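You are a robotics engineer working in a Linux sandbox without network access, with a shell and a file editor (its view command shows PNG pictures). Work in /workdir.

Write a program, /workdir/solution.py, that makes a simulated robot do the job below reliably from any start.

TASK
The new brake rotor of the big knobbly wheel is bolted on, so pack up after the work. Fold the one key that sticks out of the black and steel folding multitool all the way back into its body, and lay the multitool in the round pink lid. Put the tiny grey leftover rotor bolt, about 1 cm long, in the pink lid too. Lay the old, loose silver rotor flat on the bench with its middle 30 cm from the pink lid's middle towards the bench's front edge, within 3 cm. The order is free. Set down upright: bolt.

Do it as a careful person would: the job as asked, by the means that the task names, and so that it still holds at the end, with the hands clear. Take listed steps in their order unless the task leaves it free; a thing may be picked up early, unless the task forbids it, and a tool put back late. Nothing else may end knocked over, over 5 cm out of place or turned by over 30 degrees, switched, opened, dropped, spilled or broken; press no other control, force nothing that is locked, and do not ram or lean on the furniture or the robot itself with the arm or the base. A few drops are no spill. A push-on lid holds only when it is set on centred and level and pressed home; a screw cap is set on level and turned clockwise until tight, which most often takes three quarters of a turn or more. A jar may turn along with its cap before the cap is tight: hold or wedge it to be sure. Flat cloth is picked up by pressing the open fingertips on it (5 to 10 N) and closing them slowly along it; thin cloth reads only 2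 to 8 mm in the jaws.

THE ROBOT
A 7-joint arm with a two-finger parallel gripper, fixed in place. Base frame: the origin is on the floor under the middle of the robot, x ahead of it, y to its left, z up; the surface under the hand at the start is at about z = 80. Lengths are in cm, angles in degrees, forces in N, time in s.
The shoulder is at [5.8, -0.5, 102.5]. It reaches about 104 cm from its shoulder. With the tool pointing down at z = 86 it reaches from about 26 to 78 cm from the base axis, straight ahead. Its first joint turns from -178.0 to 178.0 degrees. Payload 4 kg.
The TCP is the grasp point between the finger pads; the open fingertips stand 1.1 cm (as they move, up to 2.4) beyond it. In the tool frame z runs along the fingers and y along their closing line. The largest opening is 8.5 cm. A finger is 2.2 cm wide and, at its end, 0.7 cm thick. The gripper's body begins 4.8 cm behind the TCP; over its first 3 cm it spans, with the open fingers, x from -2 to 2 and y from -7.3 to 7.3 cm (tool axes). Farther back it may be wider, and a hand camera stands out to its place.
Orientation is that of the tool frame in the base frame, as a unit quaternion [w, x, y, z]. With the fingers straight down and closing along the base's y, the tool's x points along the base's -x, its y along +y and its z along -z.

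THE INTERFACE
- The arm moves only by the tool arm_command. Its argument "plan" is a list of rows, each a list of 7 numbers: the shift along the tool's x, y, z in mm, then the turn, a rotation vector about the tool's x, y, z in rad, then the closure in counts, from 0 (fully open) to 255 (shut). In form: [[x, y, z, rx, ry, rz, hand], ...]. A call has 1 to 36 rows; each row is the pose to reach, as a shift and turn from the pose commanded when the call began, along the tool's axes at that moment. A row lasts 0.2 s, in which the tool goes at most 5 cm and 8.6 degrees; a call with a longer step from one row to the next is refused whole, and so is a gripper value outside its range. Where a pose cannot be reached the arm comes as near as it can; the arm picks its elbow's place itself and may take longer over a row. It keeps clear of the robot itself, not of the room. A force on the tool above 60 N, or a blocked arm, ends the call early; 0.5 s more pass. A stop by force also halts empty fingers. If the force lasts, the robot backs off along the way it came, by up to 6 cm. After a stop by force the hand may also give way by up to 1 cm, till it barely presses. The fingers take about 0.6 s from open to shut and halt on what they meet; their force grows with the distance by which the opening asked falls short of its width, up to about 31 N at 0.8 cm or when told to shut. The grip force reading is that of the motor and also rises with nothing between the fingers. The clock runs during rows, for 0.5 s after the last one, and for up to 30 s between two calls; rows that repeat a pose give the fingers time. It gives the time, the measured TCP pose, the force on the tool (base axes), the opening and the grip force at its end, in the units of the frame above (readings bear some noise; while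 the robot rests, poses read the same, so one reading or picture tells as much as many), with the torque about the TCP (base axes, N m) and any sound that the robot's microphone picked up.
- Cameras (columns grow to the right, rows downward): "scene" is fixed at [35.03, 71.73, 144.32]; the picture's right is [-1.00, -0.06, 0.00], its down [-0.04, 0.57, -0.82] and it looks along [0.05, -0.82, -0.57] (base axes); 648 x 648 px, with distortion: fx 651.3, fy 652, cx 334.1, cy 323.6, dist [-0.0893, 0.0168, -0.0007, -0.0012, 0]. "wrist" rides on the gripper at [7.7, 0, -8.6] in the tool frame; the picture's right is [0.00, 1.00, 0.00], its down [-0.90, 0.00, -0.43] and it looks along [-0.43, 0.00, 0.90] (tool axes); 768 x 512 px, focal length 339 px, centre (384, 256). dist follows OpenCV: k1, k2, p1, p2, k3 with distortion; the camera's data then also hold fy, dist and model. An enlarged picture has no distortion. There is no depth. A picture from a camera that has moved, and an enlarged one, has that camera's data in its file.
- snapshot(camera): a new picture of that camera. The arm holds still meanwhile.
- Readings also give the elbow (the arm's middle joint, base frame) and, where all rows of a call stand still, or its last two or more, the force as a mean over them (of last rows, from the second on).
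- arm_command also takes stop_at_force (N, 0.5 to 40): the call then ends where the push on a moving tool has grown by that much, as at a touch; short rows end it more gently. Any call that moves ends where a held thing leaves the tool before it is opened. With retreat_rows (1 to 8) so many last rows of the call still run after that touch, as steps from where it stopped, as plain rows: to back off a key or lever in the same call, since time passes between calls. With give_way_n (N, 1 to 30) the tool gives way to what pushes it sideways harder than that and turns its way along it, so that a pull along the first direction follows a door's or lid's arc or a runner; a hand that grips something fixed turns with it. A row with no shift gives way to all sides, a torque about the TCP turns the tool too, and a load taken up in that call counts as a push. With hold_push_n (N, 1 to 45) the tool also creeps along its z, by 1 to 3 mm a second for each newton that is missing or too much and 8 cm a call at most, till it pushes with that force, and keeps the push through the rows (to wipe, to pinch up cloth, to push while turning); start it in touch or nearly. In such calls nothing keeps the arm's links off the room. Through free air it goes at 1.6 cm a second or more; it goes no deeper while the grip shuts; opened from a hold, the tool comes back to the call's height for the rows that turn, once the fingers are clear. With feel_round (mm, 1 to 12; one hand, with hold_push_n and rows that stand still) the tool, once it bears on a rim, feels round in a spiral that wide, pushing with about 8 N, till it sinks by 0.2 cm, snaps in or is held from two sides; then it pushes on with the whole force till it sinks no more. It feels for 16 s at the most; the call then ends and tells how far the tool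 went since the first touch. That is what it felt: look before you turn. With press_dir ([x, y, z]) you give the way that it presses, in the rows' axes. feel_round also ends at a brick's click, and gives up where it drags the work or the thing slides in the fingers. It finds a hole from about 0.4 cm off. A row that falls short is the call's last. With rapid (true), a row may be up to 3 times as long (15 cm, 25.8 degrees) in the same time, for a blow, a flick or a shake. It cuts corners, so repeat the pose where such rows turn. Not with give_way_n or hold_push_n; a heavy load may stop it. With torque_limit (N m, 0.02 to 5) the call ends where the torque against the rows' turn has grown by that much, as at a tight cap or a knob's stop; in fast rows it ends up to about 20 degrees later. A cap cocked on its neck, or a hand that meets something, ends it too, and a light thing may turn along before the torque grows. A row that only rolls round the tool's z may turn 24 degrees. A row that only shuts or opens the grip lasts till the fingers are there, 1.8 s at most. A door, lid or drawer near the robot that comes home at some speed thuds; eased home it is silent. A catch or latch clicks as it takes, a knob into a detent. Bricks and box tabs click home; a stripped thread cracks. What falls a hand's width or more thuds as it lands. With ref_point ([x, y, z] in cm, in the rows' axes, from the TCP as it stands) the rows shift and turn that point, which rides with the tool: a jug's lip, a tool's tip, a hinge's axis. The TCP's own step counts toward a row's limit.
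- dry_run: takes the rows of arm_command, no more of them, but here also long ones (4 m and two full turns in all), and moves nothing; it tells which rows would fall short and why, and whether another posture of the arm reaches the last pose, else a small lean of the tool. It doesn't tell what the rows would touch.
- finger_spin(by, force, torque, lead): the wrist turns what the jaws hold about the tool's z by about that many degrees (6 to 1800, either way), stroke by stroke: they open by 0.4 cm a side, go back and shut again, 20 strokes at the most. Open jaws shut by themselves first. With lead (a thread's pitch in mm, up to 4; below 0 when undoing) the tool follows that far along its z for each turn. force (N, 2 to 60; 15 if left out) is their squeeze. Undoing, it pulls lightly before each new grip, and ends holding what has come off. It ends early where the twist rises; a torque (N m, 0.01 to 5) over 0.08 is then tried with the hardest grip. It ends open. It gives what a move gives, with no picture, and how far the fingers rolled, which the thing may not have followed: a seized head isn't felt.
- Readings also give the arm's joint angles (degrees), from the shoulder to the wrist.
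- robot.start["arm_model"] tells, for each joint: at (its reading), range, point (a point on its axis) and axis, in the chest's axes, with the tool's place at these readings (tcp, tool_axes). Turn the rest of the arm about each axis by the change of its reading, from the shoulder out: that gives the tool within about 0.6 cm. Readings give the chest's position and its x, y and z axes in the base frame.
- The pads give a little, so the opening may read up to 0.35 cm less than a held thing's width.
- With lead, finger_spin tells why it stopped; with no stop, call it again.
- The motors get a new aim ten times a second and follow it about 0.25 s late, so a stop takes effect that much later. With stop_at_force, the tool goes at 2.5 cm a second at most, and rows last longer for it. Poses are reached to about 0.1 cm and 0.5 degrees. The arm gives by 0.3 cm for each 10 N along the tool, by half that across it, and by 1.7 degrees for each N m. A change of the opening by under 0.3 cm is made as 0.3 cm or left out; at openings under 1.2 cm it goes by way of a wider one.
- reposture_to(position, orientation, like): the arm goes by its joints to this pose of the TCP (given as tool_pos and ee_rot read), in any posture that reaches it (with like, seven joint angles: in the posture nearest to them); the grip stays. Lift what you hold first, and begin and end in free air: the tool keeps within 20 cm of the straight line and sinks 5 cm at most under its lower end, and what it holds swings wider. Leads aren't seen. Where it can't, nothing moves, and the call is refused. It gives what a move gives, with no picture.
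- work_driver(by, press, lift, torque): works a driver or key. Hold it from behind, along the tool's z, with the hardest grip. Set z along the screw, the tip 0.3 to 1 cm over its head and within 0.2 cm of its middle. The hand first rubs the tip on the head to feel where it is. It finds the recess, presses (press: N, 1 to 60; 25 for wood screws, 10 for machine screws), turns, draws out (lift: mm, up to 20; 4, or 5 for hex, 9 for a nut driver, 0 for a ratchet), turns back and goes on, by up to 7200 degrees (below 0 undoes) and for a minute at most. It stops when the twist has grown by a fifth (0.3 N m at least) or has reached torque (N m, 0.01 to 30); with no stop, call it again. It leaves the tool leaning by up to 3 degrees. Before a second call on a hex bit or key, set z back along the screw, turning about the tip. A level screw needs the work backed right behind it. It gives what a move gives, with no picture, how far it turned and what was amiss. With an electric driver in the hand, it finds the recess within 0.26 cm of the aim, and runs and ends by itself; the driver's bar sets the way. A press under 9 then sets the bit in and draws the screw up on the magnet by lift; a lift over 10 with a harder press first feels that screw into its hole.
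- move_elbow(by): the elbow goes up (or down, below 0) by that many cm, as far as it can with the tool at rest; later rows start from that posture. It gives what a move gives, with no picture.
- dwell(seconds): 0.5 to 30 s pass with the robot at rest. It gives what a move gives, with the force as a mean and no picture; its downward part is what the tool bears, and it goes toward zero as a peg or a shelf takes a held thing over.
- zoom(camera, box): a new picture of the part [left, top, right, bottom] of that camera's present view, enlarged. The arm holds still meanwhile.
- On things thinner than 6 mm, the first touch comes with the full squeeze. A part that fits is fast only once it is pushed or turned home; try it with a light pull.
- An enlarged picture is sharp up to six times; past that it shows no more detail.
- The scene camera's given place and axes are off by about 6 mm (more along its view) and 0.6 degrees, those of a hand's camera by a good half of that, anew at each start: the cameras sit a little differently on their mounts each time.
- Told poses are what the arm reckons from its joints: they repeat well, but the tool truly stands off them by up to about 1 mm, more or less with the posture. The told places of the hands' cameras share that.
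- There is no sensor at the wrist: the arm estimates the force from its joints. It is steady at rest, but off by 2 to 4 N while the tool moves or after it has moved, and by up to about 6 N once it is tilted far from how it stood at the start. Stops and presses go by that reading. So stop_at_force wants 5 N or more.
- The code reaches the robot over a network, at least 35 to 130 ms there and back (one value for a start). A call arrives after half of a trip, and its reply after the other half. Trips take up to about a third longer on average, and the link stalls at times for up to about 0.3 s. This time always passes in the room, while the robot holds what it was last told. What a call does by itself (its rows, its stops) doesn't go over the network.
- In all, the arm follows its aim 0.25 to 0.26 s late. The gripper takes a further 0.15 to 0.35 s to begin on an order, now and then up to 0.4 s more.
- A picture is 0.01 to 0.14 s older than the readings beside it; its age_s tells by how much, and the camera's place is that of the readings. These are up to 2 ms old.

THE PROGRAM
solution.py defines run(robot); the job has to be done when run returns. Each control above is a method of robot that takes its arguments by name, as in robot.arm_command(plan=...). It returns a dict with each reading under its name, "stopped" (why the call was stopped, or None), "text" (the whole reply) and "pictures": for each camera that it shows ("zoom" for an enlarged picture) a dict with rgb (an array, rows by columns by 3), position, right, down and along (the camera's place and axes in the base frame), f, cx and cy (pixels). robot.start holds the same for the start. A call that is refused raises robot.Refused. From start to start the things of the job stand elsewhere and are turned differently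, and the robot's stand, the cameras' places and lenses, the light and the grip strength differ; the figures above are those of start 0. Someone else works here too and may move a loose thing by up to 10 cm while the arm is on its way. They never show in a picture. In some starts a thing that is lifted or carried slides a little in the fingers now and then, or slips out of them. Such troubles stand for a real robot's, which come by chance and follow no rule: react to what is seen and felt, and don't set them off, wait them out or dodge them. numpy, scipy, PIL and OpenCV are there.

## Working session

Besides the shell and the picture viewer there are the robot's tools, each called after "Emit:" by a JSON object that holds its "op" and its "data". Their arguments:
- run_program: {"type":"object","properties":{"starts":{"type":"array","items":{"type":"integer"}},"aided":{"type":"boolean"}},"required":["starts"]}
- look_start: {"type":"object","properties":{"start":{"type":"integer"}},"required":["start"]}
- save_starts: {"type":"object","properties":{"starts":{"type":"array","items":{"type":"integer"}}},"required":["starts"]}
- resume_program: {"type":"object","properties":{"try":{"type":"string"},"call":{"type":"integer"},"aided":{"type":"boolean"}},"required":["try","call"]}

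Start 0 reads:
time: 0.0
tool_pos: [52.18, 9.23, 99.78]
ee_rot: [0.0, 0.0, 1.0, 0.0]
wrist_force: [0.0, 0.0, 0.0]
ft_torque: [0.0, 0.0, 0.0]
opening: 8.52
grasp_force: 0.1
joint angles: [-19.2, 33.0, -51.0, 83.2, 25.8, 76.1, 146.5]
elbow: [26.99, -8.1, 138.01]
chest position: [-0.0, -0.0, 102.47]
chest axes: [[1.0, 0.0, 0.0], [0.0, 1.0, 0.0], [0.0, 0.0, 1.0]]
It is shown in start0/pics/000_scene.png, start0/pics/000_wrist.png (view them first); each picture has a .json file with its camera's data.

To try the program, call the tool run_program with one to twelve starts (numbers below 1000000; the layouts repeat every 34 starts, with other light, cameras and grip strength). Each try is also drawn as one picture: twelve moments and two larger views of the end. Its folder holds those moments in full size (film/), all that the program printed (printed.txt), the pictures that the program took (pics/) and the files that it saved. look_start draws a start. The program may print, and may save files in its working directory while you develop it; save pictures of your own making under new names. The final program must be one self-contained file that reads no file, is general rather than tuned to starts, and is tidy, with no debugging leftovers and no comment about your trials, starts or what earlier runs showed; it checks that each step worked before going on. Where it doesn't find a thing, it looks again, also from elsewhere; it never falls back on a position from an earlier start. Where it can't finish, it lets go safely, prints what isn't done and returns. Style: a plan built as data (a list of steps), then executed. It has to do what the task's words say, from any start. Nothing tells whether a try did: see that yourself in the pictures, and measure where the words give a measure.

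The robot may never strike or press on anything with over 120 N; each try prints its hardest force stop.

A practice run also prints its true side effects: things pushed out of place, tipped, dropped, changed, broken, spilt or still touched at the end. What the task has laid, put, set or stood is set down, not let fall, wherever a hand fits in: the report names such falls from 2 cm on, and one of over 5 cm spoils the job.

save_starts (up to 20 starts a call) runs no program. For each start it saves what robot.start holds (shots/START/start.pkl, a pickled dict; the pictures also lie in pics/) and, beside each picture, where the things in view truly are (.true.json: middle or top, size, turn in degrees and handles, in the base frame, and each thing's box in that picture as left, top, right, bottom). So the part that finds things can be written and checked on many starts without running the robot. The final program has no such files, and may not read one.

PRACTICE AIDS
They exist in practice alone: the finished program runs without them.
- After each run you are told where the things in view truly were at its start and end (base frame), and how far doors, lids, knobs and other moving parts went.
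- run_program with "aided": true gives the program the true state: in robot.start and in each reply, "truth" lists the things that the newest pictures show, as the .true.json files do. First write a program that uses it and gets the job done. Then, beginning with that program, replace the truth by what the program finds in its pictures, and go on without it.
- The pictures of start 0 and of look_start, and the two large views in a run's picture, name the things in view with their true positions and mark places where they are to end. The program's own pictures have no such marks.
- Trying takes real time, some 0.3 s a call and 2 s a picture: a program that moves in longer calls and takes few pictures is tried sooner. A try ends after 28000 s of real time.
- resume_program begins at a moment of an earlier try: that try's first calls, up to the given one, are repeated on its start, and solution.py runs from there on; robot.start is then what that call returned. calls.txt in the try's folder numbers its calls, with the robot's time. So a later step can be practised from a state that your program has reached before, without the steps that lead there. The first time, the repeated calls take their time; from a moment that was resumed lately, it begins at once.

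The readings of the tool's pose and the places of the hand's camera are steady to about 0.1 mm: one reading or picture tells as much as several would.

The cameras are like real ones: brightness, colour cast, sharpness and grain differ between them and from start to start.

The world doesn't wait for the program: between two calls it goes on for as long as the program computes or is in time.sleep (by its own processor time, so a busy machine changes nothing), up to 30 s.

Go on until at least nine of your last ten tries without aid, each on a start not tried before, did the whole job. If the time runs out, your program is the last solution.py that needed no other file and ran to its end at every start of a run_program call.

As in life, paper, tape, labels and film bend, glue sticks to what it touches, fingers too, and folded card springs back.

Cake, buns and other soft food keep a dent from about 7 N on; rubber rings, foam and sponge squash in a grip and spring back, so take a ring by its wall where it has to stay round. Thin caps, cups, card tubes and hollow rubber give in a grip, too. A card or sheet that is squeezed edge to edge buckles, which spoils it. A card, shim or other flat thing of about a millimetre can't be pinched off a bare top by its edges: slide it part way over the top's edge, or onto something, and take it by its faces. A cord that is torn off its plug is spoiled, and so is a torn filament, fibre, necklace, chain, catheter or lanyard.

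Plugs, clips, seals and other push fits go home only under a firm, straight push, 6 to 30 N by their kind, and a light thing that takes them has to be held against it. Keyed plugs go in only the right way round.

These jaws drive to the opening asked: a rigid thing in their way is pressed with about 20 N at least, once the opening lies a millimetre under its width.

```bash
cd /workdir && ls -laR . | head -50 && cat start0/pics/*.json && nproc && free -g && python3 -c "import cv2, scipy, numpy; print(cv2.__version__, scipy.__version__, numpy.__version__)"
```

```text
.:
total 16
drwxr-xr-x  4 agent agent 4096 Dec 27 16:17 .
drwxr-xr-x 22 root  root  4096 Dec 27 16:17 ..
drwxr-xr-x  2 agent agent 4096 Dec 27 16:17 pics
drwxr-xr-x  3 agent agent 4096 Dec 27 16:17 start0

./pics:
total 8
drwxr-xr-x 2 agent agent 4096 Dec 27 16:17 .
drwxr-xr-x 4 agent agent 4096 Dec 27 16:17 ..

./start0:
total 12
drwxr-xr-x 3 agent agent 4096 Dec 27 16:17 .
drwxr-xr-x 4 agent agent 4096 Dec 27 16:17 ..
drwxr-xr-x 2 agent agent 4096 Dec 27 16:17 pics

./start0/pics:
total 1132
drwxr-xr-x 2 agent agent   4096 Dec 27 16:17 .
drwxr-xr-x 3 agent agent   4096 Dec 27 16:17 ..
-rw-r--r-- 1 agent agent    276 Jan  1  1970 000_scene.json
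-rw-r--r-- 1 agent agent 609410 Jan  1  1970 000_scene.png
-rw-r--r-- 1 agent agent    192 Jan  1  1970 000_wrist.json
-rw-r--r-- 1 agent agent 531952 Jan  1  1970 000_wrist.png
{"position": [35.03, 71.73, 144.32], "right": [-0.998, -0.0639, 0.0], "down": [-0.0366, 0.5714, -0.8199], "along": [0.0524, -0.8182, -0.5726], "f": 651.3, "cx": 334.1, "cy": 323.6, "fy": 652.0, "dist": [-0.0893, 0.0168, -0.0007, -0.0012, 0], "model": "radial", "age_s": 0.091}{"position": [44.43, 9.23, 108.38], "right": [0.0006, 1.0, 0.0006], "down": [0.9034, -0.0008, 0.4288], "along": [0.4288, 0.0002, -0.9034], "f": 339.4, "cx": 384.0, "cy": 256.0, "age_s": 0.042}2
               total        used        free      shared  buff/cache   available
Mem:               3           0           3           0           0           3
Swap:              0           0           0
4.12.0 1.16.1 2.3.5
```

View /workdir/start0/pics/000_scene.png

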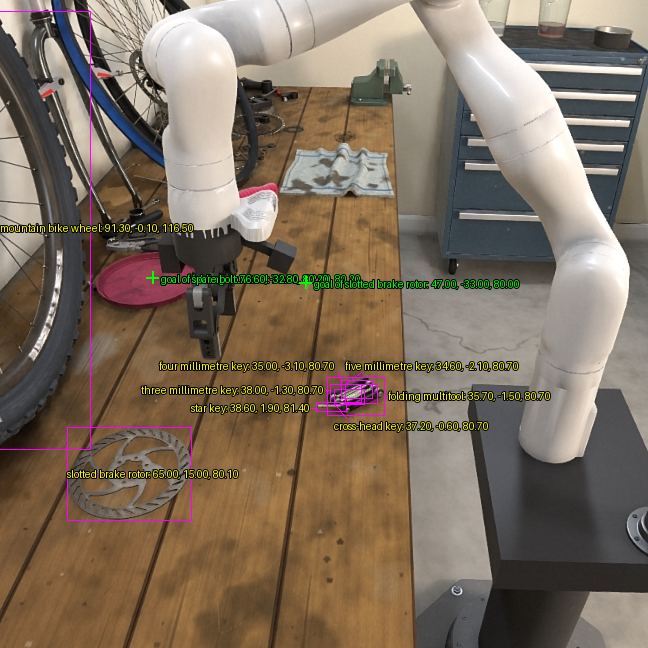

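View /workdir/start0/pics/000_wrist.png

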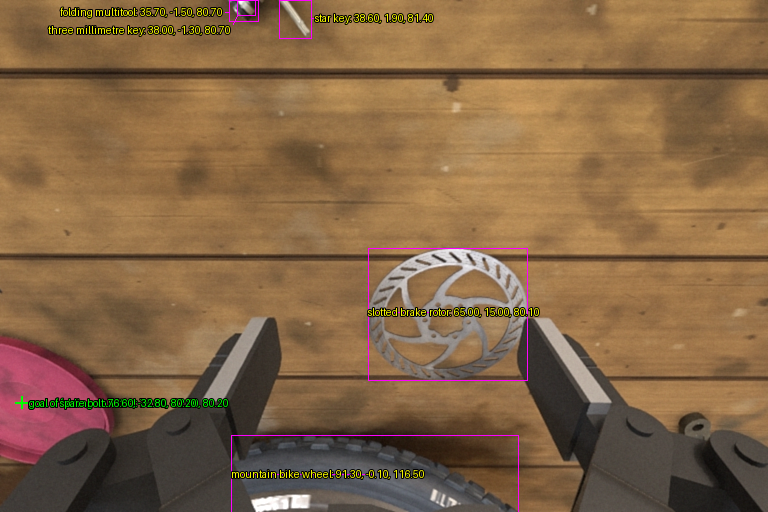

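Emit:
{"op": "save_starts", "data": {"starts": [0,1,2,3,4,5,6,7,8,9,10,11,12,13,14,15,16,17,18,19]}}

```text
shots/0: start.pkl, pics/000_scene.true.json, pics/000_wrist.true.json
shots/1: start.pkl, pics/000_scene.true.json, pics/000_wrist.true.json
shots/2: start.pkl, pics/000_scene.true.json, pics/000_wrist.true.json
shots/3: start.pkl, pics/000_scene.true.json, pics/000_wrist.true.json
shots/4: start.pkl, pics/000_scene.true.json, pics/000_wrist.true.json
shots/5: start.pkl, pics/000_scene.true.json, pics/000_wrist.true.json
shots/6: start.pkl, pics/000_scene.true.json, pics/000_wrist.true.json
shots/7: start.pkl, pics/000_scene.true.json, pics/000_wrist.true.json
shots/8: start.pkl, pics/000_scene.true.json, pics/000_wrist.true.json
shots/9: start.pkl, pics/000_scene.true.json, pics/000_wrist.true.json
shots/10: start.pkl, pics/000_scene.true.json, pics/000_wrist.true.json
shots/11: start.pkl, pics/000_scene.true.json, pics/000_wrist.true.json
shots/12: start.pkl, pics/000_scene.true.json, pics/000_wrist.true.json
shots/13: start.pkl, pics/000_scene.true.json, pics/000_wrist.true.json
shots/14: start.pkl, pics/000_scene.true.json, pics/000_wrist.true.json
shots/15: start.pkl, pics/000_scene.true.json, pics/000_wrist.true.json
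shots/16: start.pkl, pics/000_scene.true.json, pics/000_wrist.true.json
shots/17: start.pkl, pics/000_scene.true.json, pics/000_wrist.true.json
shots/18: start.pkl, pics/000_scene.true.json, pics/000_wrist.true.json
shots/19: start.pkl, pics/000_scene.true.json, pics/000_wrist.true.json
```

```bash
cd /workdir && ls -R shots/0 && cat shots/0/pics/000_scene.true.json; echo; cat shots/0/pics/000_wrist.true.json; echo; python3 -c "
import pickle
d=pickle.load(open('shots/0/start.pkl','rb'))
for k,v in d.items():
    if k=='pictures':
        for c,p in v.items():
            print(c,{a:(b.shape if a=='rgb' else b) for a,b in p.items()})
    else: print(k,repr(v))
"
```

```text
shots/0:
pics
start.pkl

shots/0/pics:
000_scene.json
000_scene.png
000_scene.true.json
000_wrist.json
000_wrist.png
000_wrist.true.json
{"time_s": 0.0, "things": [{"name": "star key", "centre": [38.6, 1.9, 81.4], "moves": "turns", "axis": [-0.64, 0.77, 0.0], "pivot": [37.6, 1.1, 80.7], "now": 152.0, "shut_open": [0.0, 180.0], "box": [316, 402, 346, 411]}, {"name": "folding multitool", "centre": [35.7, -1.5, 80.7], "size": [7.6, 3.9, 1.4], "yaw": 39.0, "tilt": 0, "foot_top_z": [80.0, 81.4], "box": [327, 377, 384, 415]}, {"name": "pink lid", "top": [76.6, -32.8, 80.2], "size": [12.0, 12.0], "yaw": -90.0}, {"name": "slotted brake rotor", "centre": [65.0, 15.0, 80.1], "size": [16.0, 16.0, 0.2], "yaw": -90.0, "tilt": 0, "foot_top_z": [80.0, 80.2], "box": [67, 427, 191, 520]}, {"name": "front bench boards", "top": [45.0, 0.0, 80.0], "size": [124.0, 28.0], "yaw": -90.0}, {"name": "three millimetre key", "centre": [38.0, -1.3, 80.7], "moves": "turns", "axis": [-0.64, 0.77, 0.0], "pivot": [39.0, -0.6, 80.7], "now": -0.0, "shut_open": [0.0, 180.0], "box": [330, 384, 361, 402]}, {"name": "cross-head key", "centre":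 [37.2, -0.6, 80.7], "moves": "turns", "axis": [-0.64, 0.77, 0.0], "pivot": [38.3, 0.3, 80.7], "now": -0.0, "shut_open": [0.0, 180.0], "box": [334, 389, 364, 404]}, {"name": "five millimetre key", "centre": [34.6, -2.1, 80.7], "moves": "turns", "axis": [0.64, -0.77, 0.0], "pivot": [33.1, -3.3, 80.7], "now": -0.0, "shut_open": [0.0, 180.0], "box": [345, 384, 377, 403]}, {"name": "four millimetre key", "centre": [35.0, -3.1, 80.7], "moves": "turns", "axis": [0.64, -0.77, 0.0], "pivot": [33.8, -4.1, 80.7], "now": -0.0, "shut_open": [0.0, 180.0], "box": [341, 380, 372, 398]}, {"name": "mountain bike wheel", "centre": [91.3, -0.1, 116.5], "size": [74.6, 74.6, 9.4], "yaw": -88.0, "tilt": 75, "foot_top_z": [79.2, 153.7], "box": [-8, 11, 90, 449]}]}
{"time_s": 0.0, "things": [{"name": "star key", "centre": [38.6, 1.9, 81.4], "moves": "turns", "axis": [-0.64, 0.77, 0.0], "pivot": [37.6, 1.1, 80.7], "now": 152.0, "shut_open": [0.0, 180.0], "box": [279, 0, 311, 38]}, {"name": "folding multitool", "centre": [35.7, -1.5, 80.7], "size": [7.6, 3.9, 1.4], "yaw": 39.0, "tilt": 0, "foot_top_z": [80.0, 81.4], "box": [229, 0, 258, 21]}, {"name": "pink lid", "top": [76.6, -32.8, 80.2], "size": [12.0, 12.0], "yaw": -90.0}, {"name": "slotted brake rotor", "centre": [65.0, 15.0, 80.1], "size": [16.0, 16.0, 0.2], "yaw": -90.0, "tilt": 0, "foot_top_z": [80.0, 80.2], "box": [368, 248, 527, 380]}, {"name": "front bench boards", "top": [45.0, 0.0, 80.0], "size": [124.0, 28.0], "yaw": -90.0}, {"name": "three millimetre key", "centre": [38.0, -1.3, 80.7], "moves": "turns", "axis": [-0.64, 0.77, 0.0], "pivot": [39.0, -0.6, 80.7], "now": -0.0, "shut_open": [0.0, 180.0], "box": [237, 0, 255, 15]}, {"name": "cross-head key", "centre": [37.2, -0.6, 80.7], "moves": "turns", "axis": [-0.64, 0.77, 0.0], "pivot":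 [38.3, 0.3, 80.7], "now": -0.0, "shut_open": [0.0, 180.0]}, {"name": "five millimetre key", "centre": [34.6, -2.1, 80.7], "moves": "turns", "axis": [0.64, -0.77, 0.0], "pivot": [33.1, -3.3, 80.7], "now": -0.0, "shut_open": [0.0, 180.0]}, {"name": "four millimetre key", "centre": [35.0, -3.1, 80.7], "moves": "turns", "axis": [0.64, -0.77, 0.0], "pivot": [33.8, -4.1, 80.7], "now": -0.0, "shut_open": [0.0, 180.0]}, {"name": "mountain bike wheel", "centre": [91.3, -0.1, 116.5], "size": [74.6, 74.6, 9.4], "yaw": -88.0, "tilt": 75, "foot_top_z": [79.2, 153.7], "box": [231, 435, 518, 512]}]}
stopped None
text 'time: 0.0\ntool_pos: [52.18, 9.23, 99.78]\nee_rot: [0.0, 0.0, 1.0, 0.0]\nwrist_force: [0.0, 0.0, 0.0]\nft_torque: [0.0, 0.0, 0.0]\nopening: 8.52\ngrasp_force: 0.1\njoint angles: [-19.2, 33.0, -51.0, 83.2, 25.8, 76.1, 146.5]\nelbow: [26.99, -8.1, 138.01]\nchest position: [-0.0, -0.0, 102.47]\nchest axes: [[1.0, 0.0, 0.0], [0.0, 1.0, 0.0], [0.0, 0.0, 1.0]]'
time 0.0
tool_pos [52.18, 9.23, 99.78]
ee_rot [0.0, 0.0, 1.0, 0.0]
wrist_force [0.0, 0.0, 0.0]
ft_torque [0.0, 0.0, 0.0]
opening 8.52
grasp_force 0.1
joint angles [-19.2, 33.0, -51.0, 83.2, 25.8, 76.1, 146.5]
elbow [26.99, -8.1, 138.01]
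chest position [-0.0, -0.0, 102.47]
chest axes [[1.0, 0.0, 0.0], [0.0, 1.0, 0.0], [0.0, 0.0, 1.0]]
scene {'position': array([ 35.03,  71.73, 144.32]), 'right': array([-0.998 , -0.0639,  0.    ]), 'down': array([-0.0366,  0.5714, -0.8199]), 'along': array([ 0.0524, -0.8182, -0.5726]), 'f': 651.3, 'cx': 334.1, 'cy': 323.6, 'fy': 652.0, 'dist': array([-0.0893,  0.0168, -0.0007, -0.0012,  0.    ]), 'model': 'radial', 'age_s': 0.091, 'rgb': (648, 648, 3)}
wrist {'position': array([ 44.43,   9.23, 108.38]), 'right': array([6.e-04, 1.e+00, 6.e-04]), 'down': array([ 9.034e-01, -8.000e-04,  4.288e-01]), 'along': array([ 4.288e-01,  2.000e-04, -9.034e-01]), 'f': 339.4, 'cx': 384.0, 'cy': 256.0, 'age_s': 0.042, 'rgb': (512, 768, 3)}
arm_model {'at': [-19.21, 32.99, -50.97, 83.19, 25.82, 76.08, 146.54], 'range': [[-175.0, 175.0], [-126.0, 126.0], [-175.0, 175.0], [2.0, 145.0], [-175.0, 175.0], [-117.0, 117.0], [-175.0, 175.0]], 'point': [[6.0, 0.0, -12.84], [5.82, -0.51, 0.0], [16.43, -4.88, 17.65], [26.99, -8.13, 35.56], [43.61, 3.52, 30.81], [52.18, 9.2, 28.26], [52.16, 9.22, 11.51]], 'axis': [[0.0, 0.0, 1.0], [0.3291, 0.9443, 0.0], [-0.5142, 0.1792, -0.8387], [-0.4081, 0.809, 0.423], [-0.8101, -0.5346, 0.241], [-0.5507, 0.8347, 0.0004], [0.0006, -0.0001, 1.0]], 'slides': [False, False, False, False, False, False, False], 'tcp': [52.16, 9.22, -2.69], 'tool_axes': [[-1.0, 0.0008, 0.0006], [0.0008, 1.0, 0.0001], [-0.0006, 0.0001, -1.0]]}
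```

Emit:
{"op": "save_starts", "data": {"starts": [20,21,22,23,24,25,26,27,28,29,30,31,32,33]}}

```text
shots/20: start.pkl, pics/000_scene.true.json, pics/000_wrist.true.json
shots/21: start.pkl, pics/000_scene.true.json, pics/000_wrist.true.json
shots/22: start.pkl, pics/000_scene.true.json, pics/000_wrist.true.json
shots/23: start.pkl, pics/000_scene.true.json, pics/000_wrist.true.json
shots/24: start.pkl, pics/000_scene.true.json, pics/000_wrist.true.json
shots/25: start.pkl, pics/000_scene.true.json, pics/000_wrist.true.json
shots/26: start.pkl, pics/000_scene.true.json, pics/000_wrist.true.json
shots/27: start.pkl, pics/000_scene.true.json, pics/000_wrist.true.json
shots/28: start.pkl, pics/000_scene.true.json, pics/000_wrist.true.json
shots/29: start.pkl, pics/000_scene.true.json, pics/000_wrist.true.json
shots/30: start.pkl, pics/000_scene.true.json, pics/000_wrist.true.json
shots/31: start.pkl, pics/000_scene.true.json, pics/000_wrist.true.json
shots/32: start.pkl, pics/000_scene.true.json, pics/000_wrist.true.json
shots/33: start.pkl, pics/000_scene.true.json, pics/000_wrist.true.json
```

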